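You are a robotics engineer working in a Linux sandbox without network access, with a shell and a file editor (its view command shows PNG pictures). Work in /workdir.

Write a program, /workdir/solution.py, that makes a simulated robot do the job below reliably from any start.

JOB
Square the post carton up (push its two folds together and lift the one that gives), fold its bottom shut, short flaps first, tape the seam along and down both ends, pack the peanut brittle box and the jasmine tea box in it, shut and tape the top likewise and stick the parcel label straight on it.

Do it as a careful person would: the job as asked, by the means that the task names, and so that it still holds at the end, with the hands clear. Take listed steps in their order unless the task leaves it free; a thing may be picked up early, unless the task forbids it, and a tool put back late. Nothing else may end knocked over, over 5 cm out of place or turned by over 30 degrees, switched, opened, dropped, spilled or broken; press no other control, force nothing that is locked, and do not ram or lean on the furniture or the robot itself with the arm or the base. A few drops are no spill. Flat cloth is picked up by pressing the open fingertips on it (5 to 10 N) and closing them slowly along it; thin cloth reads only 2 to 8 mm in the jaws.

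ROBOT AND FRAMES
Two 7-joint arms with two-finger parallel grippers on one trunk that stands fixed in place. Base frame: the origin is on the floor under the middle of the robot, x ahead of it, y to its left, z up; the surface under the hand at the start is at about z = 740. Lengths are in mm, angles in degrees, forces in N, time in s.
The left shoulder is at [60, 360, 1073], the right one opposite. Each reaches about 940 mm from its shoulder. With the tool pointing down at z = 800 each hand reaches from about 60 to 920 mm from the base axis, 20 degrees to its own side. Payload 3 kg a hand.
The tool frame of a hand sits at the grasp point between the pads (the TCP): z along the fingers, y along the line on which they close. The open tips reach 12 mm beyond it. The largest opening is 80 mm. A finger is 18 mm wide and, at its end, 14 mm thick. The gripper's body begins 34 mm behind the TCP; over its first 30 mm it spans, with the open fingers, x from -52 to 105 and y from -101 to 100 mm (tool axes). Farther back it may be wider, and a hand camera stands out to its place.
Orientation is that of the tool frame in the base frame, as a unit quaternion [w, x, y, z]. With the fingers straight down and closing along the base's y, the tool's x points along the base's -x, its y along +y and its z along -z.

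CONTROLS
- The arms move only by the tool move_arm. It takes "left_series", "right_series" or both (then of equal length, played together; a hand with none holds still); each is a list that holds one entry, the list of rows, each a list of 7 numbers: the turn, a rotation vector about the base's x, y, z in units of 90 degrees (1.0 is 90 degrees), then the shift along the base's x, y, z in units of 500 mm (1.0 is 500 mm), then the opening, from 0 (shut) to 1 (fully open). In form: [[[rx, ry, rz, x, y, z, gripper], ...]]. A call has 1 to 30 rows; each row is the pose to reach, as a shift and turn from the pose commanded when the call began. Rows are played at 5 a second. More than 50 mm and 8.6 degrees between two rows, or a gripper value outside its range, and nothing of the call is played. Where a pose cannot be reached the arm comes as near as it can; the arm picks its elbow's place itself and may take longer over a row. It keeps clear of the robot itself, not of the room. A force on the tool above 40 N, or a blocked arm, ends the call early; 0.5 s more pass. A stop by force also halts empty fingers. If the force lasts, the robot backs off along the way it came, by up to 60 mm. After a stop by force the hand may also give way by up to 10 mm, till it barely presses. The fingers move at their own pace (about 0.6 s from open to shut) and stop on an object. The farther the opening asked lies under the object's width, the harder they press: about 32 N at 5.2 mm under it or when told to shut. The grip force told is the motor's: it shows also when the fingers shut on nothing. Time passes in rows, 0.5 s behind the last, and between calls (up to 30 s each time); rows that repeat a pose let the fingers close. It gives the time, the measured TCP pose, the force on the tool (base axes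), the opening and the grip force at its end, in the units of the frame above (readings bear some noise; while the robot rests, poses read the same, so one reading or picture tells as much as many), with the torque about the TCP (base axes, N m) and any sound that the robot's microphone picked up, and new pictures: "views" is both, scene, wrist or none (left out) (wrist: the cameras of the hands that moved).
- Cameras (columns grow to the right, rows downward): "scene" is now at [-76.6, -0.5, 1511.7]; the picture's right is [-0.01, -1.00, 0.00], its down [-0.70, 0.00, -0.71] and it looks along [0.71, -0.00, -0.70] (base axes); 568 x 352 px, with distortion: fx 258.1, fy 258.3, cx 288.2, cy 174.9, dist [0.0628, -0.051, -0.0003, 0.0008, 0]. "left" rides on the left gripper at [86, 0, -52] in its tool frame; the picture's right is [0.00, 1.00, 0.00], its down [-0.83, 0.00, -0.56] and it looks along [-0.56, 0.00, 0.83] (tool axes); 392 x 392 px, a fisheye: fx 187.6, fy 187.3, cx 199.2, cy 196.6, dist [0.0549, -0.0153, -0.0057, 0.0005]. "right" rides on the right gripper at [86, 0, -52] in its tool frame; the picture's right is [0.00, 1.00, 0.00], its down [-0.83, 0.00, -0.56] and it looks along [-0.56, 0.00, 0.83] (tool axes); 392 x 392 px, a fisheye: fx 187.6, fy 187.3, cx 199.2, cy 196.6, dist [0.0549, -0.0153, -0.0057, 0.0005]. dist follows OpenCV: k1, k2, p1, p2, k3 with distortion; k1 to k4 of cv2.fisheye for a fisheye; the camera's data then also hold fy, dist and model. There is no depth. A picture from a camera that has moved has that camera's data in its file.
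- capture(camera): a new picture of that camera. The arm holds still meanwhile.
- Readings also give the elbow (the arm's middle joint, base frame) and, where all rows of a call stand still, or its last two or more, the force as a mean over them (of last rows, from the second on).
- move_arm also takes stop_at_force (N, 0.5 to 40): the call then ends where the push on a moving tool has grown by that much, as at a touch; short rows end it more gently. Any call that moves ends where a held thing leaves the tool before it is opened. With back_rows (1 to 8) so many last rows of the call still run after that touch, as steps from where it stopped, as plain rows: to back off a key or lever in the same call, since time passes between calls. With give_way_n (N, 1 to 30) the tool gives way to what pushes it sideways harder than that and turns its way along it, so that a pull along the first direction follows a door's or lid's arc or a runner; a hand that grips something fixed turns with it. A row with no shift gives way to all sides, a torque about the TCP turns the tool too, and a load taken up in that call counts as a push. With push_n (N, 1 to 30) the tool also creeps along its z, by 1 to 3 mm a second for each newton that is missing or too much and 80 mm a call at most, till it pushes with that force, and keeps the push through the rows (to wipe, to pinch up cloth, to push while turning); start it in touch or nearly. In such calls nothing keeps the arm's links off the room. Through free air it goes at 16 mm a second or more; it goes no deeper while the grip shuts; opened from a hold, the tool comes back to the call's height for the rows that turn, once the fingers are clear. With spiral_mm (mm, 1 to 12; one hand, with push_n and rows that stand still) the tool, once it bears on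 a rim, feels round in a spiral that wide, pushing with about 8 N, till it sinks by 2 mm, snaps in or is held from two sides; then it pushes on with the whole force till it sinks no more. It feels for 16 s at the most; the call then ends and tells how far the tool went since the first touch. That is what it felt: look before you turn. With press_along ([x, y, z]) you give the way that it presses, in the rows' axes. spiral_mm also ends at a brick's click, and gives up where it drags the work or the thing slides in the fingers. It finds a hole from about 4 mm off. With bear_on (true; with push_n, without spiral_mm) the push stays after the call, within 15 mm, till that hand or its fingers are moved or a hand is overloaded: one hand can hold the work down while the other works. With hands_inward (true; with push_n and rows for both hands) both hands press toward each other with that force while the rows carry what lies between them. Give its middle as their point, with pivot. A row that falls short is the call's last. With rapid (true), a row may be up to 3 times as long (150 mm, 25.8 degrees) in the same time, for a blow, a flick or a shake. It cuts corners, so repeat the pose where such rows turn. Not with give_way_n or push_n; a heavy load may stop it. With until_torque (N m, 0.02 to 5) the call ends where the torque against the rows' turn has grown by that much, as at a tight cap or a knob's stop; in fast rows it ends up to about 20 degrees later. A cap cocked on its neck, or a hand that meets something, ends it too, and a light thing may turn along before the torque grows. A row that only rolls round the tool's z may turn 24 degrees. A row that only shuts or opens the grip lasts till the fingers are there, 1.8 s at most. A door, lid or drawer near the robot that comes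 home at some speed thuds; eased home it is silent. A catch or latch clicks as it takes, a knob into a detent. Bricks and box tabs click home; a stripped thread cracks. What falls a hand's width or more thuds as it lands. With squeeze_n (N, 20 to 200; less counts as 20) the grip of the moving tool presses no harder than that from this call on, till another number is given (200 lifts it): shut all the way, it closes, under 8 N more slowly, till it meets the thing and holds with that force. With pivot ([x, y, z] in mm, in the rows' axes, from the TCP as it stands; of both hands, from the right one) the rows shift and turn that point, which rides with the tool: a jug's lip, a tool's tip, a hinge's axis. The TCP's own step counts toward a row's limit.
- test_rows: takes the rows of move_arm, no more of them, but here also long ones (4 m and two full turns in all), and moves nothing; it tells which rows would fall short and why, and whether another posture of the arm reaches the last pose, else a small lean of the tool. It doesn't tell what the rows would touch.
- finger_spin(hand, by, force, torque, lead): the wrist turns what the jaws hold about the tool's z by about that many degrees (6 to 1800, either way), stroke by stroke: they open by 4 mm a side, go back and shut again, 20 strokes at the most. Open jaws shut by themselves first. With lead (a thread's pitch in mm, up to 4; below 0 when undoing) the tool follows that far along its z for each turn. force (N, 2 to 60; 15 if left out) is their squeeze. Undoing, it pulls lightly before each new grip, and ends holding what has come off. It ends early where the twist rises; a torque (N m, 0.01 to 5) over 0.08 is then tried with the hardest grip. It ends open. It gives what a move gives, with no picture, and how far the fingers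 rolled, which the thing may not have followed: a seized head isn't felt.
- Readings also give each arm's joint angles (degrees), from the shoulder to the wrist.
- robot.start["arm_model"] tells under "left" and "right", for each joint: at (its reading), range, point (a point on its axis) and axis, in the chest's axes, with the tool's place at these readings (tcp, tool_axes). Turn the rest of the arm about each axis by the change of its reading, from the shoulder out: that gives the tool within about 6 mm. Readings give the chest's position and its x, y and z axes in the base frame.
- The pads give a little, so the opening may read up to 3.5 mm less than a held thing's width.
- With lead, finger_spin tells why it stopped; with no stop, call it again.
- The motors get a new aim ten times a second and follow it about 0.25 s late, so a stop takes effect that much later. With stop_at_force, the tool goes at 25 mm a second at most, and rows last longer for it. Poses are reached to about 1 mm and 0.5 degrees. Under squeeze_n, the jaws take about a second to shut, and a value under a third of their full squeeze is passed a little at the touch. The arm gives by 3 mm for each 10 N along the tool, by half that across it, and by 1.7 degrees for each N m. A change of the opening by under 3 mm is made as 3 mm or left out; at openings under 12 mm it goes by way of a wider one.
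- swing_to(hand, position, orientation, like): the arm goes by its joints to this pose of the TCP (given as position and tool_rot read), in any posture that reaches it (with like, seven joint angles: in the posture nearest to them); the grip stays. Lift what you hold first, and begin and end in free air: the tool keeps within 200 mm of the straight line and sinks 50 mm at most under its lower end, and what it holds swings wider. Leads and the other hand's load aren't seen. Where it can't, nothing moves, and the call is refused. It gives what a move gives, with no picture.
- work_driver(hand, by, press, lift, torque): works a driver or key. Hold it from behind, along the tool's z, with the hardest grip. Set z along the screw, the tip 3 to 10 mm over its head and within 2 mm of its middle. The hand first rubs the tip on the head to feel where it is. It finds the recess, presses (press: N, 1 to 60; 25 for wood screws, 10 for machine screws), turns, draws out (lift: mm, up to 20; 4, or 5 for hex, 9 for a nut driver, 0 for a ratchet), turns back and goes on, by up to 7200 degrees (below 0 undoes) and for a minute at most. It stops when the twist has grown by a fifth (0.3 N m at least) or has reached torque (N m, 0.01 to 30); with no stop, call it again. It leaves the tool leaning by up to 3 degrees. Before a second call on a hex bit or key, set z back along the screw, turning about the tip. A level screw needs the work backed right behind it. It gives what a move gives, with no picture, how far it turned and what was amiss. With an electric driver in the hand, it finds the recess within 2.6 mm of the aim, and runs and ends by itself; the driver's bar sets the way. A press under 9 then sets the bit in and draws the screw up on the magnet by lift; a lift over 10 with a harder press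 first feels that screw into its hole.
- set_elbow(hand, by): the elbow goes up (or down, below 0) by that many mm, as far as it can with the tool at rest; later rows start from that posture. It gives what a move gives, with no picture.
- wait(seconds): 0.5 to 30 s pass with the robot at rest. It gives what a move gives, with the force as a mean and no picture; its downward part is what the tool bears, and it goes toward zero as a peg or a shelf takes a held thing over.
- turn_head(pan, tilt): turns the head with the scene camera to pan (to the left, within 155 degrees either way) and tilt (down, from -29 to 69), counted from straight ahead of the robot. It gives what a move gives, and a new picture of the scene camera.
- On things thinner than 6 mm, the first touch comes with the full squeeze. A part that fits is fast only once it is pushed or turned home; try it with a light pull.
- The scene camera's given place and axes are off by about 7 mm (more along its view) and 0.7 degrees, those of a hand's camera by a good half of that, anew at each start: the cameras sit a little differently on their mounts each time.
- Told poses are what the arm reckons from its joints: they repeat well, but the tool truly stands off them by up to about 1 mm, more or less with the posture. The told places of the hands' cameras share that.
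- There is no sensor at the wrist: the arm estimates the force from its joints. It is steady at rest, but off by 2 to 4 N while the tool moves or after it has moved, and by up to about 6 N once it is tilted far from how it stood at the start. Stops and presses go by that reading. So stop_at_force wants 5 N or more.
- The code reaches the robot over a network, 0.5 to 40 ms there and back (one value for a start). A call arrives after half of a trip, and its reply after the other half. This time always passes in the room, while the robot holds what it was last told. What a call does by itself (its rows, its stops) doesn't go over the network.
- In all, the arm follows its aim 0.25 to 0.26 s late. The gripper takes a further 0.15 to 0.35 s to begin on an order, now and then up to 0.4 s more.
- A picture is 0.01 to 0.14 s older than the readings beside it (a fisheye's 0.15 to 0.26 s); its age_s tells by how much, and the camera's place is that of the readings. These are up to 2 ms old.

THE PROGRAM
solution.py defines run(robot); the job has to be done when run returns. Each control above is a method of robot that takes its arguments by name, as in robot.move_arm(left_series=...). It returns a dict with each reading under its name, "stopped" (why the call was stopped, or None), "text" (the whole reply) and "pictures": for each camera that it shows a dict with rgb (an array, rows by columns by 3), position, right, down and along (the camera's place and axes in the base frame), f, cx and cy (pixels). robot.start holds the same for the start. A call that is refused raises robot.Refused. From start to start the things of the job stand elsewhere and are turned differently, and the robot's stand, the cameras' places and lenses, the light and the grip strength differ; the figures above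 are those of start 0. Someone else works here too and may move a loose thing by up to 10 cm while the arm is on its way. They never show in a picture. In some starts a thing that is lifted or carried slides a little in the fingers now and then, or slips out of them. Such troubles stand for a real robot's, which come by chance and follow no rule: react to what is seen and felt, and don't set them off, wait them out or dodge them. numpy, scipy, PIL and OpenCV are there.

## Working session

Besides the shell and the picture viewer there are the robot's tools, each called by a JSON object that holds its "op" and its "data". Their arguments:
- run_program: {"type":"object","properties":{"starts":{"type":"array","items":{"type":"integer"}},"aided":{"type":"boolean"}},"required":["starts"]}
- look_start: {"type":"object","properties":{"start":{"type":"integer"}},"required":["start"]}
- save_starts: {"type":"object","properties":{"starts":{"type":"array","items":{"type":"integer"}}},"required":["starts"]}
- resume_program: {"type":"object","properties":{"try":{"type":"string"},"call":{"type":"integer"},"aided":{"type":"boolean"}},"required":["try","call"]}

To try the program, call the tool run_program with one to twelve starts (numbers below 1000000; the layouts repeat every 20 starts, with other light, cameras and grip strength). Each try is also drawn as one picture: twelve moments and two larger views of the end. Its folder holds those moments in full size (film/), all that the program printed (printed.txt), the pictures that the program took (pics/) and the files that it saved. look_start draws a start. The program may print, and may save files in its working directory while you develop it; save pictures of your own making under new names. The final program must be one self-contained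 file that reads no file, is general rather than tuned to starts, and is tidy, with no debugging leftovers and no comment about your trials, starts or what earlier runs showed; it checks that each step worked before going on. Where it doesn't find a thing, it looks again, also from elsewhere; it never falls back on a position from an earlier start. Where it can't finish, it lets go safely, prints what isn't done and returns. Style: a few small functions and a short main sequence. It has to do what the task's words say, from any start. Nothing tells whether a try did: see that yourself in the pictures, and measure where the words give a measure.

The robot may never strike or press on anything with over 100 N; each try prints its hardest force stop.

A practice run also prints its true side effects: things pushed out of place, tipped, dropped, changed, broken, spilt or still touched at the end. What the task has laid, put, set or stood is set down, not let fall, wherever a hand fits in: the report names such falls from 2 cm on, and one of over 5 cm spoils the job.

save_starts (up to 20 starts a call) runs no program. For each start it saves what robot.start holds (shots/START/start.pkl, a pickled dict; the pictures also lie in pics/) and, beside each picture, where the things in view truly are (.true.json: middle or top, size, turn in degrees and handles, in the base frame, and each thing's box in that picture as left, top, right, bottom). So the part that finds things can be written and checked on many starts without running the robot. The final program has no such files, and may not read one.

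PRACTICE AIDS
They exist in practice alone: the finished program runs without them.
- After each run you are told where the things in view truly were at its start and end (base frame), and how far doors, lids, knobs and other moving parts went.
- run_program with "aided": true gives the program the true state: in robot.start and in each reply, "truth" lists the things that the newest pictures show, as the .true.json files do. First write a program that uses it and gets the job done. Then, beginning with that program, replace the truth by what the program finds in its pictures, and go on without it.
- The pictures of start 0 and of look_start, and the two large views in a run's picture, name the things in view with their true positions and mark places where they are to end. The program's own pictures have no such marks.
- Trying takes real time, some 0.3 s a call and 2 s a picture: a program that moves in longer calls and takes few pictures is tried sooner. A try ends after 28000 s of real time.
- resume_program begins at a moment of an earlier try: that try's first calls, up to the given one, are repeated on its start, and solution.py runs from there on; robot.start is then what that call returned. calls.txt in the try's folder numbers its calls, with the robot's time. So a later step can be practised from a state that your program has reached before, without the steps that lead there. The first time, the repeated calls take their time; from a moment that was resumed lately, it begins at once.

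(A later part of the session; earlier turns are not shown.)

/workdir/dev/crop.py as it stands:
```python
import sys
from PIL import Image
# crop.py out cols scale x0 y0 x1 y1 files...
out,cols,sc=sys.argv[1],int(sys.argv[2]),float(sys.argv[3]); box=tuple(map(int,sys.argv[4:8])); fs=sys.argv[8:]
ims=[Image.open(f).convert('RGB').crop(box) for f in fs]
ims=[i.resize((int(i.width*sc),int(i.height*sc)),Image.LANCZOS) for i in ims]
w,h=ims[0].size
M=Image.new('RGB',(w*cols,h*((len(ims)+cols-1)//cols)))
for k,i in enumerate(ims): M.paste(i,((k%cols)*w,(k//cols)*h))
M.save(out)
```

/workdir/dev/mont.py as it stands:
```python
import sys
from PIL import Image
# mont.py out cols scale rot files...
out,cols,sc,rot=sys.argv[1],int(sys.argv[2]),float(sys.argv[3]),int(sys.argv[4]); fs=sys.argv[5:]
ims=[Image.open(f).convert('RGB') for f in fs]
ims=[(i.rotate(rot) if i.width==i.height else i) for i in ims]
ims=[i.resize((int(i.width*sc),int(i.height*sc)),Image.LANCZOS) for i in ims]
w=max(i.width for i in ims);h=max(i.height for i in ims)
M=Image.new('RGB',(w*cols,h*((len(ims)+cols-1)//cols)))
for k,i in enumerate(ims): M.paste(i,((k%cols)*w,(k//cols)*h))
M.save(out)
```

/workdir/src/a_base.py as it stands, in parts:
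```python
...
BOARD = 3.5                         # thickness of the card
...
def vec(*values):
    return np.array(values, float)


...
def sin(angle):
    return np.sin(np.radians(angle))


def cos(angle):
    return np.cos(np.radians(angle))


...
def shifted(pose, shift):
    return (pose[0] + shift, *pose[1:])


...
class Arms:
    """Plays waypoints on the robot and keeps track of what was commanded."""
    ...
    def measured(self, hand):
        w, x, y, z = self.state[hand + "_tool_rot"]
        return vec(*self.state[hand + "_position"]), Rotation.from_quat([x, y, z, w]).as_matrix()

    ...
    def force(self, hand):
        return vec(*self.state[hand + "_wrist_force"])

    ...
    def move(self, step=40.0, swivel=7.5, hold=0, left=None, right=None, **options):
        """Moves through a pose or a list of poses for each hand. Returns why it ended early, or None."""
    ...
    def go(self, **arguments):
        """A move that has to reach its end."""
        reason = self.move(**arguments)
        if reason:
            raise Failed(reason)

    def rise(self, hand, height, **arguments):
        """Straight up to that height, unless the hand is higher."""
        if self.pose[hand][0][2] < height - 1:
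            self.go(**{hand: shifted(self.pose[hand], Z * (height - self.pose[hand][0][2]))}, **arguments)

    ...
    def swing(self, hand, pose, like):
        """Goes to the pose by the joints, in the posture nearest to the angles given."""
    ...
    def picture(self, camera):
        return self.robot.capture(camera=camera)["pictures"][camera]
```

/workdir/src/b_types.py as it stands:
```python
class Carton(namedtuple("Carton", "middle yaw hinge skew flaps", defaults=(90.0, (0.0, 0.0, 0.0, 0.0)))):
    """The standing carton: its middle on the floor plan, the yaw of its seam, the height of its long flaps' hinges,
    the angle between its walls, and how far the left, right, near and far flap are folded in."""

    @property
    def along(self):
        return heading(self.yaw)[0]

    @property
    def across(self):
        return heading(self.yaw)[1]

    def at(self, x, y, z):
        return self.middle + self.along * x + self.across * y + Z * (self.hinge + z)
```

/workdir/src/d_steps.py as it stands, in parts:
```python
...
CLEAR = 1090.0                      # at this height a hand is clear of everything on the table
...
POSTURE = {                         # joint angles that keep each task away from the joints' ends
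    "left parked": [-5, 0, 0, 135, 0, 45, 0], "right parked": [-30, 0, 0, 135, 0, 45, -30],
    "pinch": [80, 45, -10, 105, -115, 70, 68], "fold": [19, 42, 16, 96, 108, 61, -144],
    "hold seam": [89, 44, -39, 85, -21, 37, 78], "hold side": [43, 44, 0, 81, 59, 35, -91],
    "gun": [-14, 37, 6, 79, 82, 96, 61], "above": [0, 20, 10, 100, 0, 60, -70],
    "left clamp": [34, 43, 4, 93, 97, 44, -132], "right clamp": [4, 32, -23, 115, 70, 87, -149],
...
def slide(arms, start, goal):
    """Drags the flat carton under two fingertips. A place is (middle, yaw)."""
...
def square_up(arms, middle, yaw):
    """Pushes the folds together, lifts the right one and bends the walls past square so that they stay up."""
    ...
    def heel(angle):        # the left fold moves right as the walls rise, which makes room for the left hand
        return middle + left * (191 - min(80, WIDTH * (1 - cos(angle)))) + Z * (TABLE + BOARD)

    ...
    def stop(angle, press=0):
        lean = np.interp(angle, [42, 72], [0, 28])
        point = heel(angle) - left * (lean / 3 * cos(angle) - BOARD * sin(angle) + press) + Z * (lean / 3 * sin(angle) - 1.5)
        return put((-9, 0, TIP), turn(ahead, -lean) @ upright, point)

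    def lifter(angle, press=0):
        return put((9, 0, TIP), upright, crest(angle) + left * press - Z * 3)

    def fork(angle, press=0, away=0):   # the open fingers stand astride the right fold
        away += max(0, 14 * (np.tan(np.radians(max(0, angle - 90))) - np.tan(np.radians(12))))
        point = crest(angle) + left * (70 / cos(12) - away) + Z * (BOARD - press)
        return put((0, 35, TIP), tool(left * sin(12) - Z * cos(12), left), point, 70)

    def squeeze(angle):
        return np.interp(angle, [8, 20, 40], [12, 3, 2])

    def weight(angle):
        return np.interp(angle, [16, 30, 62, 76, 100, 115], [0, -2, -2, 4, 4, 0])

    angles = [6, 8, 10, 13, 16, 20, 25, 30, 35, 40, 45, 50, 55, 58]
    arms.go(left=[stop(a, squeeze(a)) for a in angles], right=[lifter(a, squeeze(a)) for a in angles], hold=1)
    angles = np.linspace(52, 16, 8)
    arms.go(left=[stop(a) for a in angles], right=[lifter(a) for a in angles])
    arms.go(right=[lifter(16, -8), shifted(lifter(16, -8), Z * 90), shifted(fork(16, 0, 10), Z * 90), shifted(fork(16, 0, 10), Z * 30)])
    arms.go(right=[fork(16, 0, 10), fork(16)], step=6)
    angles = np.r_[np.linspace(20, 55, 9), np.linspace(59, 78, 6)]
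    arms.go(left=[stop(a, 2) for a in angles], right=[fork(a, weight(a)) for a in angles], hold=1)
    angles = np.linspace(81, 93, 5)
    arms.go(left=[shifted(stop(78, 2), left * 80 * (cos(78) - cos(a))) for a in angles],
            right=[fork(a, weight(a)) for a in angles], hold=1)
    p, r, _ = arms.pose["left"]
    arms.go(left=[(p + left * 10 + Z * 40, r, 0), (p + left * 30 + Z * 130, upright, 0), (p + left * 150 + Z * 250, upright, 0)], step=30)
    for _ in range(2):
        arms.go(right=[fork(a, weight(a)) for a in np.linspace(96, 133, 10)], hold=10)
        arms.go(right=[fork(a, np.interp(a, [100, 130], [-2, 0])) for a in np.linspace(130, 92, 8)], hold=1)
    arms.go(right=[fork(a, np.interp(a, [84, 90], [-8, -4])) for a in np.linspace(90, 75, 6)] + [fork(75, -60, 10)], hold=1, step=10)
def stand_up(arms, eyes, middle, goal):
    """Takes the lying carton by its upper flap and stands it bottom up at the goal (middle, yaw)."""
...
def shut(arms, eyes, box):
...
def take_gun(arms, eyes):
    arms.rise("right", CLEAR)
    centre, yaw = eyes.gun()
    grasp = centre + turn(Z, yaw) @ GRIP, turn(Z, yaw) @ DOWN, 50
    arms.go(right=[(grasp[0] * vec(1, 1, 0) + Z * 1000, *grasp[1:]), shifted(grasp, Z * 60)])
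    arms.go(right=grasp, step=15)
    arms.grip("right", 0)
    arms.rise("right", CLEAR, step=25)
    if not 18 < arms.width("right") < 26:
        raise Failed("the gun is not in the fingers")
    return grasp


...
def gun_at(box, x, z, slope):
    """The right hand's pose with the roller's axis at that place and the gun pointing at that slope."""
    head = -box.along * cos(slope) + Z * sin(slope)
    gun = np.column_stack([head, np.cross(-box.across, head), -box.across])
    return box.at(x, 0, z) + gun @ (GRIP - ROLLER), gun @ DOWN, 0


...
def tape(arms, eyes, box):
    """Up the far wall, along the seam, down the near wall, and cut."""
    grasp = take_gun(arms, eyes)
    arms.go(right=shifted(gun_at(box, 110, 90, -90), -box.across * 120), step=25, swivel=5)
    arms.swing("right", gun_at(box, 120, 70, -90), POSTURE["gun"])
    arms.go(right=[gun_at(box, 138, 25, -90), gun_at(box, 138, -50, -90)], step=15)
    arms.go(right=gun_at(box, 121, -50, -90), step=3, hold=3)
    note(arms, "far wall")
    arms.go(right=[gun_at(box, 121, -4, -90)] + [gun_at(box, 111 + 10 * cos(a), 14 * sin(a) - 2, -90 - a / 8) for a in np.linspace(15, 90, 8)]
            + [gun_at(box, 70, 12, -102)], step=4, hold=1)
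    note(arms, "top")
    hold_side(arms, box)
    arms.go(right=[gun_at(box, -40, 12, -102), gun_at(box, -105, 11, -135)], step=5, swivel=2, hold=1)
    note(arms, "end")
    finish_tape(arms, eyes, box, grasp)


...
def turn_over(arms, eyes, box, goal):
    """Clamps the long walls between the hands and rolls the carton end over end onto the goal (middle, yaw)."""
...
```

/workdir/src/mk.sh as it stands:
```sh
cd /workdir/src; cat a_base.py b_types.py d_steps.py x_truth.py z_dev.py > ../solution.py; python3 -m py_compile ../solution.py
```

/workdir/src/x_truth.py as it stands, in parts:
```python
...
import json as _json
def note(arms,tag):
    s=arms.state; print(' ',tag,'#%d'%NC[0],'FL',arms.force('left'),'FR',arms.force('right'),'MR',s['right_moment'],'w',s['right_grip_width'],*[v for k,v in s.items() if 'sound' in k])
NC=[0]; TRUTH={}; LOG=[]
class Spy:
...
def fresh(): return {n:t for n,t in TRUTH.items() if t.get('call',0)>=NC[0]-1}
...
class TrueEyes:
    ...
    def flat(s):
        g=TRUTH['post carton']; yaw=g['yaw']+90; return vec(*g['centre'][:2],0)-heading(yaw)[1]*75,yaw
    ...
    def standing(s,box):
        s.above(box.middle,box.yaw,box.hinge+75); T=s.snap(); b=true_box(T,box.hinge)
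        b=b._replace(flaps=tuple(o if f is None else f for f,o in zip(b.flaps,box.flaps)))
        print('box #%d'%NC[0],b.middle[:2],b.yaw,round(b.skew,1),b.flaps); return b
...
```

{"op": "resume_program", "data": {"try": "037_start19", "call": 14, "aided": true}}

```text
start 19: the program ran to its end; ended at 47 s after 30 calls; force stops 0; side effects: pc carton right is still touched; pc carton back is still touched; pc carton left is still touched; picture: runs/038_start19/film.png
truly, at the start (base frame, mm): post carton middle [642.0, -225.0, 742.0], turned -90.0 degrees; peanut brittle box middle [614.0, 32.0, 758.0], turned -96.0 degrees; post carton inside top [597.0, -225.0, 818.0], turned -90.0 degrees; jasmine tea box middle [525.0, 179.0, 760.0], turned 162.0 degrees; parcel label middle [717.0, 30.0, 815.0], turned -90.0 degrees; post carton back bottom flap middle [553.0, -375.0, 751.0], turned to 0.0 degrees (shut 90.0, open 0.0); label feeder middle [743.0, 30.0, 777.0], turned -90.0 degrees; post carton front bottom flap middle [553.0, -225.0, 742.0], turned to 0.0 degrees (shut 90.0, open 0.0); post carton left bottom flap middle [557.0, -190.0, 748.0], turned to 0.0 degrees (shut 90.0, open 0.0); post carton back wall middle [642.0, -375.0, 751.0], turned to 178.0 degrees (shut 90.0, open 0.0); post carton left wall middle [642.0, -190.0, 748.0], turned to 2.0 degrees (shut 90.0, open 0.0); post carton back top flap middle [731.0, -375.0, 751.0], turned to 0.0 degrees (shut 90.0, open 0.0); post carton front top flap middle [731.0, -225.0, 742.0], turned to 0.0 degrees (shut 90.0, open 0.0); post carton left top flap middle [727.0, -190.0, 748.0], turned to 0.0 degrees (shut 90.0, open 0.0); red tape gun middle [651.0, -636.0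, 769.0], turned 10.0 degrees
truly, at the end (base frame, mm): post carton middle [616.0, -305.0, 745.0], turned -90.0 degrees; peanut brittle box middle [614.0, 32.0, 758.0], turned -96.0 degrees; jasmine tea box middle [525.0, 179.0, 760.0], turned 162.0 degrees; parcel label middle [717.0, 30.0, 815.0], turned -90.0 degrees; post carton left wall middle [616.0, -209.0, 824.0], turned to 79.8 degrees (shut 90.0, open 0.0); post carton back wall middle [617.0, -336.0, 896.0], turned to 100.2 degrees (shut 90.0, open 0.0); post carton right wall middle [617.0, -433.0, 817.0], turned to 79.8 degrees (shut 90.0, open 0.0); post carton left bottom flap middle [531.0, -210.0, 824.0], turned to 0.0 degrees (shut 90.0, open 0.0); post carton left top flap middle [701.0, -209.0, 824.0], turned to 0.0 degrees (shut 90.0, open 0.0); post carton back bottom flap middle [528.0, -337.0, 896.0], turned to 0.0 degrees (shut 90.0, open 0.0); post carton right bottom flap middle [532.0, -433.0, 816.0], turned to 0.0 degrees (shut 90.0, open 0.0); post carton back top flap middle [706.0, -336.0, 895.0], turned to 0.0 degrees (shut 90.0, open 0.0); post carton right top flap middle [702.0, -432.0, 816.0], turned to 0.0 degrees (shut 90.0, open 0.0); post carton front bottom flap middle [528.0, -306.0, 745.0], turned to 0.1 degrees (shut 90.0, open 0.0); post carton front top flap middle [705.0, -305.0, 745.0], turned to 0.1 degrees (shut 90.0, open 0.0); label feeder middle [743.0, 30.0, 777.0], turned -90.0 degrees
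truly, parts that move: post carton back bottom flap turns from 90 (shut) to 0 (open) degrees: 0 at the start, 0 to 0 on the way, 0 at the end; post carton front bottom flap turns from 90 (shut) to 0 (open) degrees: 0 at the start, 0 to 0.1 on the way, 0.1 at the end; post carton left bottom flap turns from 90 (shut) to 0 (open) degrees: 0 at the start, 0 to 0 on the way, 0 at the end; post carton back wall turns from 90 (shut) to 0 (open) degrees: 178 at the start, 100.2 to 178 on the way, 100.2 at the end; post carton left wall turns from 90 (shut) to 0 (open) degrees: 2 at the start, 2 to 79.8 on the way, 79.8 at the end; post carton back top flap turns from 90 (shut) to 0 (open) degrees: 0 at the start, 0 to 0 on the way, 0 at the end; post carton front top flap turns from 90 (shut) to 0 (open) degrees: 0 at the start, 0 to 0.1 on the way, 0.1 at the end; post carton left top flap turns from 90 (shut) to 0 (open) degrees: 0 at the start, 0 to 0 on the way, 0 at the end
[27.3, 58.8, 16.9, 77.8, -20.3, 46.3, -39.2] [-25.0, 31.4, 13.6, 121.7, 8.2, 30.6, -20.6]
20 [18.6] [ 0.2  7.1 -1.3] [ 1.4 -6.9 -0.1] [ 0.8  2.5 -0.3] [ 0.3 -1.2  0.3] [617.0, -232.0, 742.0] [27.5, 59.6, 17.1, 76.1, -20.1, 47.7, -39.9]
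24 [22.9] [1.7 6.5 0.6] [ 1.1 -6.4  0.7] [ 0.9  2.2 -0.5] [ 0.1 -1.4 -0.4] [617.0, -236.0, 742.0] [27.9, 60.1, 17.1, 75.1, -20.1, 48.1, -39.7]
29 [28.4] [ 0.8  6.5 -0.7] [ 0.4 -6.2  0.5] [ 0.6  1.5 -0.5] [ 0.1 -0.9 -0.7] [616.0, -242.0, 742.0] [28.5, 60.8, 17.1, 73.9, -20.0, 48.6, -39.5]
33 [33.5] [ 2.5  4.6 -2.3] [ 0.  -5.2  1.3] [ 0.5  1.1 -0.7] [ 0.4 -0.3 -0.1] [616.0, -248.0, 742.0] [29.0, 61.6, 17.2, 72.3, -19.9, 49.4, -39.5]
38 [37.9] [ 0.7  3.8 -2.6] [-0.2 -4.9  0.9] [ 0.7  0.9 -0.8] [ 0.1 -0.2 -0.1] [617.0, -255.0, 742.0] [29.7, 62.5, 17.2, 70.5, -19.9, 50.2, -39.3]
42 [42.1] [ 1.9  3.8 -2.8] [-0.2 -4.4 -0.2] [ 0.7  1.1 -0.8] [ 0.4 -0.5 -0.7] [617.0, -262.0, 742.0] [30.4, 63.5, 17.2, 68.5, -19.8, 51.2, -39.2]
46 [46.7] [-0.6  5.5 -2.2] [ 1.  -4.6  0.3] [-0.4  1.3 -1.2] [ 0.4 -0.3 -0.3] [616.0, -271.0, 742.0] [29.1, 63.4, 18.7, 70.0, -18.7, 47.4, -40.1]
51 [51.7] [ 0.9  6.9 -1.2] [ 0.6 -5.4  0.3] [ 0.3  1.  -1.1] [ 0.2 -0.3  0.3] [616.0, -280.0, 743.0] [27.5, 63.7, 20.5, 71.3, -17.5, 43.4, -41.4]
55 [56.4] [-2.1  6.5 -2.4] [ 0.1 -5.8  1.4] [ 0.5  1.  -1.2] [-0.1 -1.1  0.5] [616.0, -290.0, 743.0] [25.9, 64.2, 22.5, 72.2, -16.3, 39.6, -42.9]
59 [60.6] [-0.9  6.4 -1. ] [-0.6 -6.5  1.9] [-0.3  1.6 -1.1] [ 0.7 -0.2  0.6] [616.0, -298.0, 744.0] [24.6, 64.9, 24.3, 73.0, -15.3, 36.4, -44.2]
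63 [64.7] [ 1.5  4.8 -2.3] [-1.3 -6.7  3.6] [-0.2  0.9 -1.4] [ 0.2 -1.   1.2] [616.0, -306.0, 744.0] [23.1, 65.8, 26.5, 73.6, -14.3, 33.3, -46.4]
67 [68.7] [ 2.1  6.5 -5.6] [ 0.2 -7.9  6.7] [ 0.1  0.8 -1.5] [ 0.6 -1.2  2.6] [616.0, -306.0, 745.0] [20.5, 66.1, 28.9, 75.9, -13.3, 29.5, -48.7]
70 [72.5] [ 2.3  2.5 -4.6] [ 0.7 -7.8  9.9] [-0.3  0.8 -1.9] [ 0.7 -1.4  4.3] [616.0, -306.0, 745.0] [18.1, 66.7, 31.4, 77.9, -12.5, 26.1, -51.1]
74 [76.2] [ 2.5  2.9 -4.5] [-0.3 -7.9 13.9] [-0.9  0.7 -2.1] [ 0.7 -1.5  5.4] [616.0, -305.0, 745.0] [17.0, 66.9, 32.4, 78.7, -12.1, 24.9, -52.0]
78 [79.8] [ 1.8  3.9 -3.9] [-0.2 -7.2 14.1] [-0.5  0.4 -2.5] [ 0.6 -1.5  6. ] [616.0, -305.0, 745.0] [17.0, 67.0, 32.4, 78.7, -12.1, 24.9, -52.1]
```

```bash
cd /workdir; python3 - <<'EOF'
s=open('src/d_steps.py').read()
s=s.replace("""        point = heel(angle) - left * (lean / 3 * cos(angle) - BOARD * sin(angle) + press) + Z * (lean / 3 * sin(angle) - 1.5)
""","""        up = lean / 3 + np.interp(angle, [20, 42], [0, 4.5])
        point = heel(angle) - left * (up * cos(angle) - BOARD * sin(angle) + press) + Z * (up * sin(angle) - 1.5)
""")
s=s.replace("right=[lifter(a, squeeze(a)) for a in angles], hold=1)","right=[lifter(a, squeeze(a)) for a in angles], step=7, hold=1)")
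s=s.replace("right=[fork(a, weight(a)) for a in angles], hold=1)\n    angles = np.linspace(81","right=[fork(a, weight(a)) for a in angles], step=6, hold=1)\n    angles = np.linspace(81")
open('src/d_steps.py','w').write(s)
EOF
cat > src/z_dev.py <<'EOF'
def run(robot):
    arms=Arms(Spy(robot)); eyes=TrueEyes(arms)
    m,yaw=eyes.flat(); spot=vec(615,-305,0); work=vec(595,-245,0),0.
    try:
        slide(arms,(m,yaw),(spot,0)); square_up(arms,spot,0); stand_up(arms,eyes,spot,work)
        box=shut(arms,eyes,Carton(*work,917.)); tape(arms,eyes,box)
        box=turn_over(arms,eyes,box,(vec(590,-220,0),-3.)); eyes.standing(box)
    except (Failed,robot.Refused) as e: print('FAILED #%d'%NC[0],e); arms.picture('scene')
EOF
sh src/mk.sh
```

```text
(no output)
```

{"op": "run_program", "data": {"starts": [19], "aided": true}}

```text
start 19: the program ran to its end; ended at 221 s after 110 calls; force stops 0; side effects: pc carton back bottom is still touched; pc carton front bottom is still touched; picture: runs/039_start19/film.png
truly, at the start (base frame, mm): post carton middle [642.0, -225.0, 742.0], turned -90.0 degrees; peanut brittle box middle [614.0, 32.0, 758.0], turned -96.0 degrees; post carton inside top [597.0, -225.0, 818.0], turned -90.0 degrees; jasmine tea box middle [525.0, 179.0, 760.0], turned 162.0 degrees; parcel label middle [717.0, 30.0, 815.0], turned -90.0 degrees; post carton back bottom flap middle [553.0, -375.0, 751.0], turned to 0.0 degrees (shut 90.0, open 0.0); label feeder middle [743.0, 30.0, 777.0], turned -90.0 degrees; post carton front bottom flap middle [553.0, -225.0, 742.0], turned to 0.0 degrees (shut 90.0, open 0.0); post carton left bottom flap middle [557.0, -190.0, 748.0], turned to 0.0 degrees (shut 90.0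, open 0.0); post carton back wall middle [642.0, -375.0, 751.0], turned to 178.0 degrees (shut 90.0, open 0.0); post carton left wall middle [642.0, -190.0, 748.0], turned to 2.0 degrees (shut 90.0, open 0.0); post carton back top flap middle [731.0, -375.0, 751.0], turned to 0.0 degrees (shut 90.0, open 0.0); post carton front top flap middle [731.0, -225.0, 742.0], turned to 0.0 degrees (shut 90.0, open 0.0); post carton left top flap middle [727.0, -190.0, 748.0], turned to 0.0 degrees (shut 90.0, open 0.0); red tape gun middle [651.0, -636.0, 769.0], turned 10.0 degrees
truly, at the end (base frame, mm): post carton middle [570.0, -319.0, 866.0], turned -5.0 degrees; peanut brittle box middle [614.0, 32.0, 758.0], turned -96.0 degrees; post carton inside top [576.0, -243.0, 911.0], turned -5.0 degrees; jasmine tea box middle [525.0, 179.0, 760.0], turned 162.0 degrees; parcel label middle [717.0, 30.0, 815.0], turned -90.0 degrees; post carton left bottom flap middle [503.0, -236.0, 913.0], turned to 90.0 degrees (shut 90.0, open 0.0); post carton left wall middle [465.0, -233.0, 866.0], turned to 89.7 degrees (shut 90.0, open 0.0); post carton back bottom flap middle [580.0, -204.0, 917.0], turned to 90.3 degrees (shut 90.0, open 0.0); post carton front bottom flap middle [573.0, -281.0, 917.0], turned to 90.3 degrees (shut 90.0, open 0.0); post carton back wall middle [583.0, -166.0, 866.0], turned to 90.3 degrees (shut 90.0, open 0.0); post carton left top flap middle [465.0, -233.0, 781.0], turned to 0.0 degrees (shut 90.0, open 0.0); post carton right bottom flap middle [650.0, -249.0, 913.0], turned to 90.0 degrees (shut 90.0, open 0.0); post carton back top flap middle [583.0, -166.0, 778.0], turned to 0.6 degrees (shut 90.0, open 0.0); post carton front top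 flap middle [570.0, -318.0, 778.0], turned to 1.9 degrees (shut 90.0, open 0.0); red tape gun middle [863.0, -222.0, 772.0], turned -98.0 degrees; label feeder middle [743.0, 30.0, 777.0], turned -90.0 degrees
truly, parts that move: post carton back bottom flap turns from 90 (shut) to 0 (open) degrees: 0 at the start, -2.1 to 90.3 on the way, 90.3 at the end; post carton front bottom flap turns from 90 (shut) to 0 (open) degrees: 0 at the start, -1.5 to 90.3 on the way, 90.3 at the end; post carton left bottom flap turns from 90 (shut) to 0 (open) degrees: 0 at the start, 0 to 122.8 on the way, 90 at the end; post carton back wall turns from 90 (shut) to 0 (open) degrees: 178 at the start, 46.1 to 178 on the way, 90.3 at the end; post carton left wall turns from 90 (shut) to 0 (open) degrees: 2 at the start, 2 to 133.9 on the way, 89.7 at the end; post carton back top flap turns from 90 (shut) to 0 (open) degrees: 0 at the start, -1.2 to 2 on the way, 0.6 at the end; post carton front top flap turns from 90 (shut) to 0 (open) degrees: 0 at the start, 0 to 2.6 on the way, 1.9 at the end; post carton left top flap turns from 90 (shut) to 0 (open) degrees: 0 at the start, 0 to 0 on the way, 0 at the end
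lying #26 [619.0, -299.0, 742.0] 0.0 86.7
box #40 [ 582.  -244.7] 0.0 83.9 (0.3, 0.0, 0.0, -0.0)
box #48 [ 577.7 -243.5] -2.0 86.9 (0.3, -1.5, 47.9, -0.0)
box #56 [ 579.1 -242.7] -3.0 86.9 (-1.5, -1.4, 47.8, 47.6)
box #64 [ 580.4 -242.6] -3.0 87.4 (-1.5, -1.5, 65.9, 47.6)
box #74 [ 580.7 -242.8] -4.0 87.4 (-1.4, -1.5, 65.8, 65.6)
box #86 [ 580.1 -240.9] -5.0 87.4 (43.7, -1.4, 83.8, 88.6)
box #96 [ 576.7 -239.6] -5.0 89.2 (38.0, 45.3, 87.2, 86.6)
box #103 [ 577.1 -242.6] -5.0 89.7 (90.3, 90.3, 90.0, 90.0)
FAILED #109 stopped in row 18 (right hand): the held thing left the tool; the commanded pose is now the measured one
```

```bash
cd /workdir; tail -14 runs/039_start19/calls.txt; ls runs/039_start19/film runs/039_start19/pics | tail -30 | tr '\n' ' '; python3 dev/mont.py /tmp/m.png 2 1.1 180 $(ls runs/039_start19/film/*.png | tail -3) $(ls runs/039_start19/pics/*scene.png | tail -1)
```

```text
97 198.3 s move_arm
98 199.2 s move_arm
99 203.5 s move_arm
100 205.8 s move_arm
101 206.9 s move_arm
102 206.9 s capture
103 207.0 s capture
104 207.0 s capture
105 211.6 s move_arm
106 212.9 s move_arm
107 214.5 s move_arm
108 217.6 s move_arm
109 221.5 s move_arm
110 221.5 s capture
063_right.json 063_right.png 072_scene.json 072_scene.png 073_right.json 073_right.png 081_scene.json 081_scene.png 082_right.json 082_right.png 093_scene.json 093_scene.png 094_right.json 094_right.png 107_scene.json 107_scene.png 108_right.json 108_right.png 119_scene.json 119_scene.png 120_right.json 120_right.png 126_scene.json 126_scene.png 127_right.json 127_right.png 128_scene.json 128_scene.png 135_scene.json 135_scene.png 
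```

View /tmp/m.png

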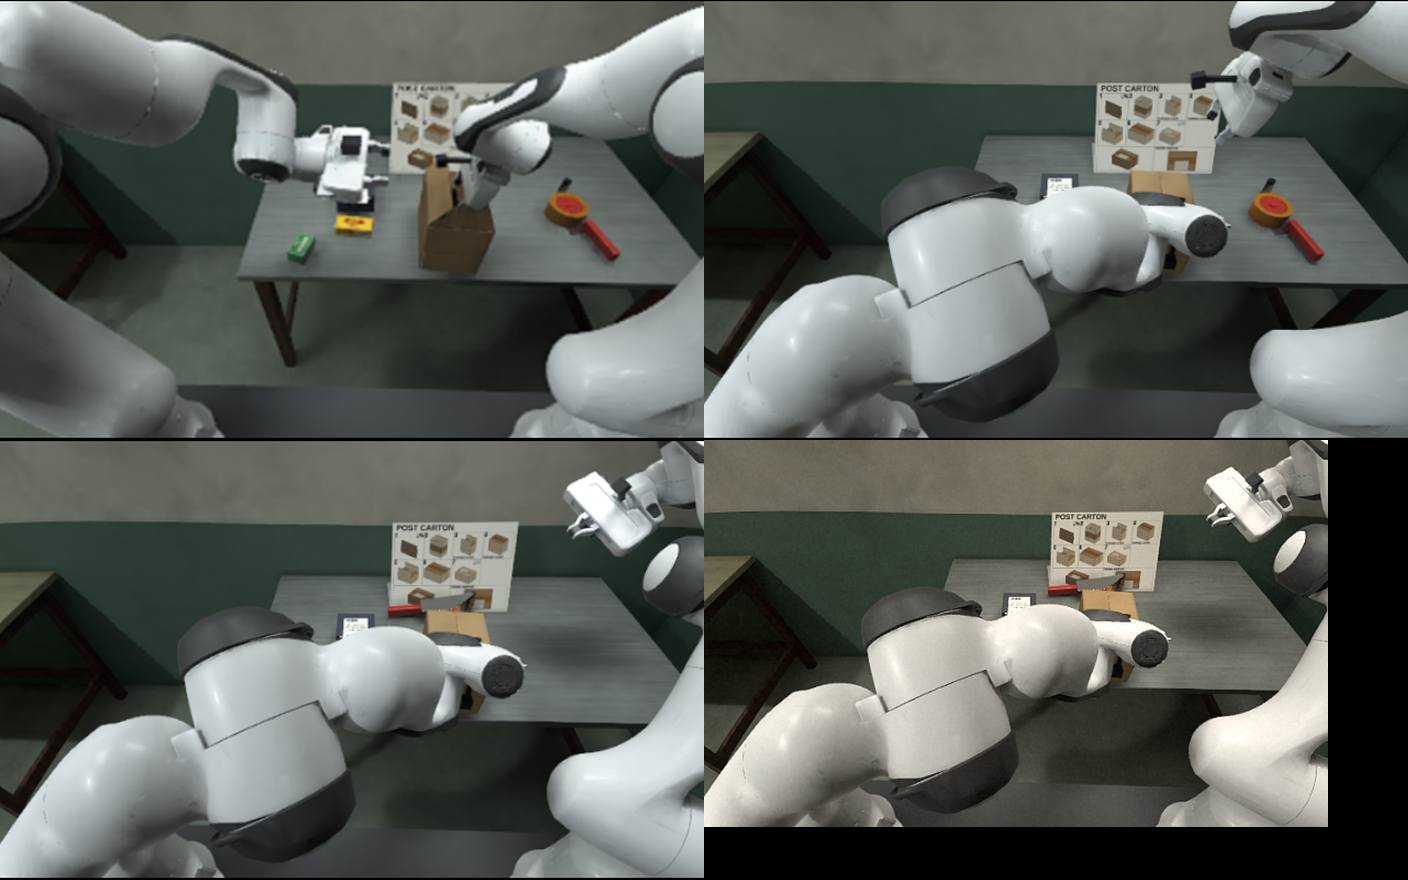

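```bash
cd /workdir; cat > src/z_dev.py <<'EOF'
def run(robot):
    arms=Arms(Spy(robot)); eyes=TrueEyes(arms)
    box=Carton(vec(577.1,-242.6,0),-5.,917.)
    goal=shifted(gun_at(box, 110, 90, -90), -box.across * 120)
    rows=arms.rows({'right':[goal]},25,5)['right']; print(len(rows),arms.pose['right'][0],goal[0])
    for i in range(0,len(rows),3):
        r=arms.move(right=rows[i:i+3],step=99,swivel=8); s=arms.state
        print(i,s['time_s'],s['right_joint angles'],s['right_grip_width'],s['right_gripper_force'],arms.force('right'),s['right_moment'],r)
        if r: break
    arms.picture('scene')
EOF
sh src/mk.sh
```

```text
(no output)
```

{"op": "resume_program", "data": {"try": "039_start19", "call": 108}}

```text
start 19: the program ran to its end; ended at 225 s after 6 calls; force stops 0; side effects: pc carton back bottom is still touched; pc carton front bottom is still touched; picture: runs/040_start19/film.png
truly, at the start (base frame, mm): post carton middle [642.0, -225.0, 742.0], turned -90.0 degrees; peanut brittle box middle [614.0, 32.0, 758.0], turned -96.0 degrees; post carton inside top [597.0, -225.0, 818.0], turned -90.0 degrees; jasmine tea box middle [525.0, 179.0, 760.0], turned 162.0 degrees; parcel label middle [717.0, 30.0, 815.0], turned -90.0 degrees; post carton back bottom flap middle [553.0, -375.0, 751.0], turned to 0.0 degrees (shut 90.0, open 0.0); label feeder middle [743.0, 30.0, 777.0], turned -90.0 degrees; post carton front bottom flap middle [553.0, -225.0, 742.0], turned to 0.0 degrees (shut 90.0, open 0.0); post carton left bottom flap middle [557.0, -190.0, 748.0], turned to 0.0 degrees (shut 90.0, open 0.0); post carton back wall middle [642.0, -375.0, 751.0], turned to 178.0 degrees (shut 90.0, open 0.0);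 post carton left wall middle [642.0, -190.0, 748.0], turned to 2.0 degrees (shut 90.0, open 0.0); post carton back top flap middle [731.0, -375.0, 751.0], turned to 0.0 degrees (shut 90.0, open 0.0); post carton front top flap middle [731.0, -225.0, 742.0], turned to 0.0 degrees (shut 90.0, open 0.0); post carton left top flap middle [727.0, -190.0, 748.0], turned to 0.0 degrees (shut 90.0, open 0.0); red tape gun middle [651.0, -636.0, 769.0], turned 10.0 degrees
truly, at the end (base frame, mm): post carton middle [570.0, -318.0, 866.0], turned -5.0 degrees; peanut brittle box middle [614.0, 32.0, 758.0], turned -96.0 degrees; post carton inside top [576.0, -241.0, 911.0], turned -5.0 degrees; jasmine tea box middle [525.0, 179.0, 760.0], turned 162.0 degrees; parcel label middle [717.0, 30.0, 815.0], turned -90.0 degrees; post carton left bottom flap middle [503.0, -235.0, 913.0], turned to 90.0 degrees (shut 90.0, open 0.0); post carton left wall middle [465.0, -232.0, 866.0], turned to 89.7 degrees (shut 90.0, open 0.0); post carton back bottom flap middle [580.0, -203.0, 917.0], turned to 90.3 degrees (shut 90.0, open 0.0); post carton front bottom flap middle [573.0, -280.0, 917.0], turned to 90.3 degrees (shut 90.0, open 0.0); post carton back wall middle [583.0, -165.0, 866.0], turned to 90.3 degrees (shut 90.0, open 0.0); post carton left top flap middle [465.0, -232.0, 781.0], turned to 0.0 degrees (shut 90.0, open 0.0); post carton right bottom flap middle [650.0, -247.0, 913.0], turned to 90.0 degrees (shut 90.0, open 0.0); post carton back top flap middle [583.0, -165.0, 778.0], turned to 0.6 degrees (shut 90.0, open 0.0); post carton front top flap middle [570.0, -317.0, 778.0], turned to 1.4 degrees (shut 90.0, open 0.0); red tape gun middle [848.0, -217.0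, 771.0], turned -96.0 degrees; label feeder middle [743.0, 30.0, 777.0], turned -90.0 degrees
truly, parts that move: post carton back bottom flap turns from 90 (shut) to 0 (open) degrees: 0 at the start, -2.1 to 90.3 on the way, 90.3 at the end; post carton front bottom flap turns from 90 (shut) to 0 (open) degrees: 0 at the start, -1.5 to 90.3 on the way, 90.3 at the end; post carton left bottom flap turns from 90 (shut) to 0 (open) degrees: 0 at the start, 0 to 122.8 on the way, 90 at the end; post carton back wall turns from 90 (shut) to 0 (open) degrees: 178 at the start, 46.1 to 178 on the way, 90.3 at the end; post carton left wall turns from 90 (shut) to 0 (open) degrees: 2 at the start, 2 to 133.9 on the way, 89.7 at the end; post carton back top flap turns from 90 (shut) to 0 (open) degrees: 0 at the start, -1.2 to 2 on the way, 0.6 at the end; post carton front top flap turns from 90 (shut) to 0 (open) degrees: 0 at the start, 0 to 2.6 on the way, 1.4 at the end; post carton left top flap turns from 90 (shut) to 0 (open) degrees: 0 at the start, 0 to 0 on the way, 0 at the end
26 [ 611.5 -659.8 1089.7] [ 709.6 -374.7 1190.5]
0 220.0 [-29.5, 19.6, 3.5, 86.0, 3.0, 85.2, -27.3] 21.8 27.3 [ 1.6 -0.9 -3.7] [0.04, 0.52, 0.15] None
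3 221.2 [-28.5, 27.3, 3.8, 72.4, 8.7, 101.1, -15.7] 21.8 26.9 [ 1.5 -0.1 -3.5] [-0.02, 0.53, 0.12] None
6 222.2 [-28.5, 35.1, 4.7, 59.6, 16.8, 114.0, -2.2] 21.8 26.9 [-0.2 -1.6 -3.9] [0.27, 0.39, 0.11] None
9 223.4 [-29.4, 41.3, 6.2, 50.9, 27.0, 122.3, 13.4] 21.8 27.0 [ 1.4  1.  -4.5] [0.01, 0.45, 0.31] None
12 224.7 [-30.5, 43.3, 8.2, 50.8, 38.1, 124.0, 29.5] 0.0 20.8 [ 0.4 -0.4 -1.1] [0.06, 0.25, 0.19] stopped in row 3 (right hand): the held thing left the tool; the commanded pose is now the measured one
```

```bash
cd /workdir; ls runs/040_start19/film; python3 dev/crop.py /tmp/m.png 3 1.3 300 0 640 260 $(ls runs/040_start19/film/*.png | tail -6); grep -n "def run" -A22 runs/035_start19/solution.py | cut -c1-200
```

```text
00_0s.png
01_16s.png
02_30s.png
03_51s.png
04_71s.png
05_92s.png
06_107s.png
07_129s.png
08_152s.png
09_186s.png
10_208s.png
11_225s.png
146:def run(robot):
147-    b=Bot(robot); H=917
148-    W,ax=reseat(b,H); lt=np.cross(Z,ax); s=-ax
149-    G=lambda x,z,al: (*gunpose(W+ax*x+Z*(H+z),s,al),0)
150-    p,R,_=G(145,60,-88); b.go(right=(b.cmd['right'][0]+Z*150,b.cmd['right'][1])); b.go(right=(p,R,0),step=25,turn=5)
151-    b.go(right=G(145,-50,-88),step=15); print(J(b,'right'))
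152-    for x in(132,127,124,121): b.go(right=G(x,-50,-88),step=2,hold=3); M(b,x)
153-    b.go(right=G(121,-4,-88),step=3,hold=2); M(b,'up')
154-    b.go(right=[G(111+10*cd(a),-2+14*sd(a),-88-a*.15) for a in np.linspace(15,90,8)]+[G(80,12,-102)],step=4,hold=2); M(b,'top'); st(b)
155-    p,R=b.cmd['left']; b.go(left=[(p+Z*20-ax*20,R),(p+Z*80-ax*60+lt*100,R)],step=15)
156-    R=frame(-lt-Z,ax); L=lambda z: at(W+ax*30+lt*56+Z*(H+1.75+z),R,(9,0,12),1)
157-    swing(b,'left',L(40)[0]+lt*60,R,[43,44,0,81,59,35,-91]); b.go(left=L(10),step=15); b.go(left=L(-4),step=2,hold=2); st(b,'hold2'); b.cap('left')
158-    b.go(right=[G(-40,12,-102),G(-105,11,-135)],step=5,turn=2,hold=2); M(b,'end')
159-    b.go(right=[G(-111-10*sd(a),-2+13*cd(a),-135-a/6) for a in np.linspace(0,90,8)],step=3,hold=2); M(b,'corner')
160-    b.go(right=G(-121,-55,-150),step=3,hold=2); M(b,'down'); st(b)
161-    for al in(-140,-130,-120,-110): b.go(right=G(-121-max(0,al+128)*.4,-55,al),turn=2,hold=2); M(b,al); b.cap('scene')
162-    b.go(right=G(-160,-55,-110),step=3,hold=2); M(b,'away'); st(b)
```

View /tmp/m.png

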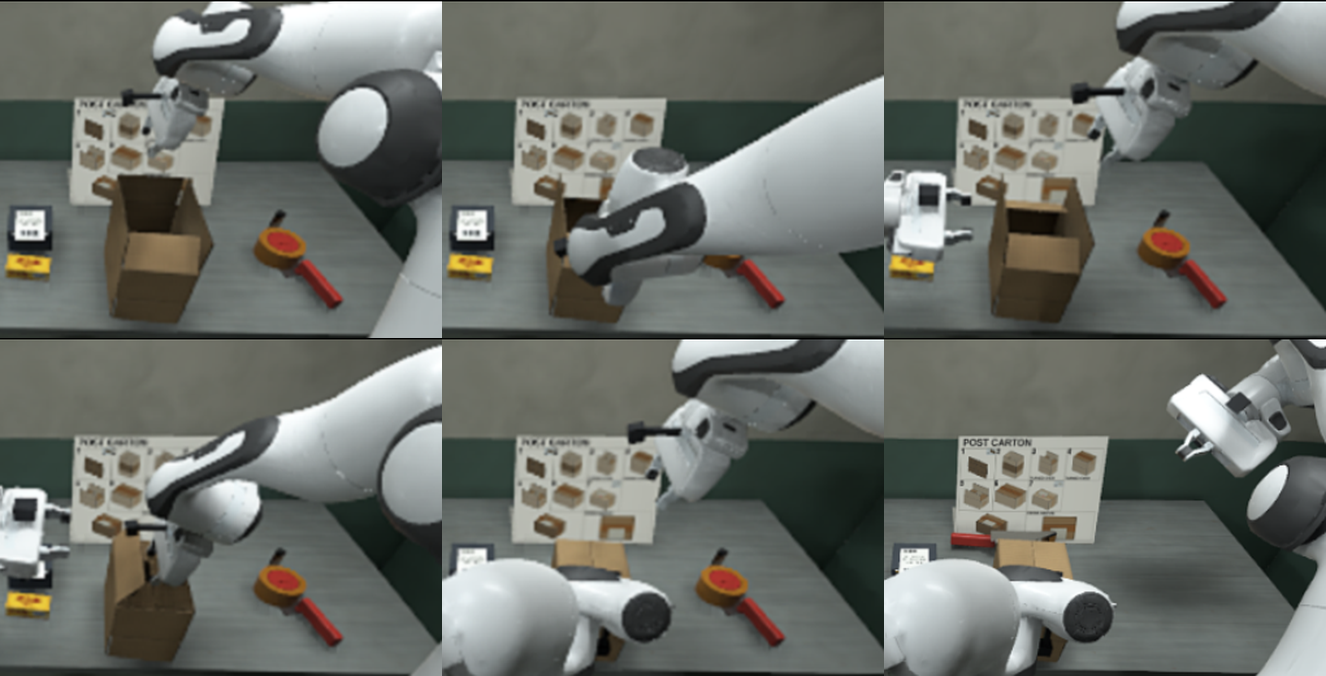

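```bash
cd /workdir; cat > src/z_dev.py <<'EOF'
def inhand(arms):
    arms.picture('right'); g=fresh().get('red tape gun')
    if not g: return None
    p,r=arms.measured('right'); return r.T@(vec(*g['centre'])-p), r.T@(vec(*g['handles'][0])-p)
def run(robot):
    arms=Arms(Spy(robot)); eyes=TrueEyes(arms)
    box=Carton(vec(577.1,-242.6,0),-5.,917.)
    goal=shifted(gun_at(box, 110, 90, -90), -box.across * 120)
    rows=arms.rows({'right':[goal]},25,5)['right']; print(inhand(arms))
    for i in [0,4,8,10,11,12,13,14,15,16,17,18,19,20]:
        r=arms.move(right=rows[i],step=25,swivel=5); s=arms.state
        print(i,s['time_s'],s['right_grip_width'],s['right_gripper_force'],inhand(arms),r)
        if r: break
    arms.picture('scene')
EOF
sh src/mk.sh
```

```text
(no output)
```

{"op": "resume_program", "data": {"try": "039_start19", "call": 108, "aided": true}}

```text
start 19: the program ran to its end; ended at 224 s after 10 calls; force stops 0; side effects: pc carton back bottom is still touched; pc carton front bottom is still touched; picture: runs/041_start19/film.png
truly, at the start (base frame, mm): post carton middle [642.0, -225.0, 742.0], turned -90.0 degrees; peanut brittle box middle [614.0, 32.0, 758.0], turned -96.0 degrees; post carton inside top [597.0, -225.0, 818.0], turned -90.0 degrees; jasmine tea box middle [525.0, 179.0, 760.0], turned 162.0 degrees; parcel label middle [717.0, 30.0, 815.0], turned -90.0 degrees; post carton back bottom flap middle [553.0, -375.0, 751.0], turned to 0.0 degrees (shut 90.0, open 0.0); label feeder middle [743.0, 30.0, 777.0], turned -90.0 degrees; post carton front bottom flap middle [553.0, -225.0, 742.0], turned to 0.0 degrees (shut 90.0, open 0.0); post carton left bottom flap middle [557.0, -190.0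, 748.0], turned to 0.0 degrees (shut 90.0, open 0.0); post carton back wall middle [642.0, -375.0, 751.0], turned to 178.0 degrees (shut 90.0, open 0.0); post carton left wall middle [642.0, -190.0, 748.0], turned to 2.0 degrees (shut 90.0, open 0.0); post carton back top flap middle [731.0, -375.0, 751.0], turned to 0.0 degrees (shut 90.0, open 0.0); post carton front top flap middle [731.0, -225.0, 742.0], turned to 0.0 degrees (shut 90.0, open 0.0); post carton left top flap middle [727.0, -190.0, 748.0], turned to 0.0 degrees (shut 90.0, open 0.0); red tape gun middle [651.0, -636.0, 769.0], turned 10.0 degrees
truly, at the end (base frame, mm): post carton middle [570.0, -318.0, 866.0], turned -5.0 degrees; peanut brittle box middle [614.0, 32.0, 758.0], turned -96.0 degrees; post carton inside top [576.0, -241.0, 911.0], turned -5.0 degrees; jasmine tea box middle [525.0, 179.0, 760.0], turned 162.0 degrees; parcel label middle [717.0, 30.0, 815.0], turned -90.0 degrees; post carton left bottom flap middle [503.0, -235.0, 913.0], turned to 90.0 degrees (shut 90.0, open 0.0); post carton left wall middle [465.0, -232.0, 866.0], turned to 89.7 degrees (shut 90.0, open 0.0); post carton back bottom flap middle [580.0, -203.0, 917.0], turned to 90.3 degrees (shut 90.0, open 0.0); post carton front bottom flap middle [573.0, -280.0, 917.0], turned to 90.3 degrees (shut 90.0, open 0.0); post carton back wall middle [583.0, -165.0, 866.0], turned to 90.3 degrees (shut 90.0, open 0.0); post carton left top flap middle [465.0, -232.0, 781.0], turned to 0.0 degrees (shut 90.0, open 0.0); post carton right bottom flap middle [650.0, -247.0, 913.0], turned to 90.0 degrees (shut 90.0, open 0.0); post carton front top flap middle [570.0, -317.0, 778.0], turned to 1.4 degrees (shut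 90.0, open 0.0); red tape gun middle [628.0, -496.0, 786.0], turned -45.0 degrees; label feeder middle [743.0, 30.0, 777.0], turned -90.0 degrees
truly, parts that move: post carton back bottom flap turns from 90 (shut) to 0 (open) degrees: 0 at the start, 0 to 90.3 on the way, 90.3 at the end; post carton front bottom flap turns from 90 (shut) to 0 (open) degrees: 0 at the start, 0 to 90.3 on the way, 90.3 at the end; post carton left bottom flap turns from 90 (shut) to 0 (open) degrees: 0 at the start, 0 to 90 on the way, 90 at the end; post carton back wall turns from 90 (shut) to 0 (open) degrees: 178 at the start, 90.3 to 178 on the way, 90.3 at the end; post carton left wall turns from 90 (shut) to 0 (open) degrees: 2 at the start, 2 to 89.7 on the way, 89.7 at the end; post carton back top flap turns from 90 (shut) to 0 (open) degrees: 0 at the start, 0 to 0 on the way, 0 at the end; post carton front top flap turns from 90 (shut) to 0 (open) degrees: 0 at the start, 0 to 1.4 on the way, 1.4 at the end; post carton left top flap turns from 90 (shut) to 0 (open) degrees: 0 at the start, 0 to 0 on the way, 0 at the end
(array([-43.2,  17.7,  -0.5]), array([50.2,  0.4, -1. ]))
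0 219.8 21.8 27.2 (array([-43.4,  17.4,  -0.2]), array([49.3, -0.1, -1.1])) None
4 221.3 21.8 27.0 (array([-44.3,  17.1,  -0.2]), array([49.6, -0.3, -1.6])) None
8 222.7 21.8 27.1 (array([-44.7,  16.9,  -0.2]), array([48.9, -0.2, -1.3])) None
10 223.7 0.0 20.8 (array([-158.4, -110.4,  292.5]), array([-106.4, -103.6,  371.4])) stopped in row 2 (right hand): the held thing left the tool; the commanded pose is now the measured one
```

```bash
cd /workdir; python3 - <<'EOF'
s=open('src/d_steps.py').read()
s=s.replace("""    arms.rise("right", CLEAR, step=25)
    if not 18""","""    arms.rise("right", 880, step=25)
    if not 18""")
s=s.replace("""    arms.go(right=shifted(gun_at(box, 110, 90, -90), -box.across * 120), step=25, swivel=5)
    arms.swing("right", gun_at(box, 120, 70, -90), POSTURE["gun"])
    arms.go(right=[gun_at(box, 138, 25, -90), gun_at(box, 138, -50, -90)], step=15)
""","""    arms.go(right=shifted(gun_at(box, 100, -50, -90), -box.across * 160), step=25, swivel=6)
    print(arms.state['right_joint angles'])
    arms.go(right=[shifted(gun_at(box, 140, -50, -90), -box.across * 130), gun_at(box, 140, -50, -90)], step=20)
    print(arms.state['right_joint angles'])
""")
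s=s.replace("""def note""","""def note""")
open('src/d_steps.py','w').write(s)
s=open('src/x_truth.py').read()
s=s.replace("s=arms.state; print(' ',tag","s=arms.state; arms.picture('scene'); g=fresh().get('post carton inside',{}); print(' ',tag,g.get('top'),g.get('yaw')")
open('src/x_truth.py','w').write(s)
EOF
cat > src/z_dev.py <<'EOF'
def run(robot):
    arms=Arms(Spy(robot)); eyes=TrueEyes(arms)
    m,yaw=eyes.flat(); spot=vec(615,-305,0); work=vec(595,-245,0),3.
    try:
        slide(arms,(m,yaw),(spot,0)); square_up(arms,spot,0); stand_up(arms,eyes,spot,work)
        box=shut(arms,eyes,Carton(*work,917.)); tape(arms,eyes,box)
        box=turn_over(arms,eyes,box,(vec(590,-220,0),-3.)); eyes.standing(box)
    except (Failed,robot.Refused) as e: print('FAILED #%d'%NC[0],e); arms.picture('scene')
EOF
sh src/mk.sh
```

```text
(no output)
```

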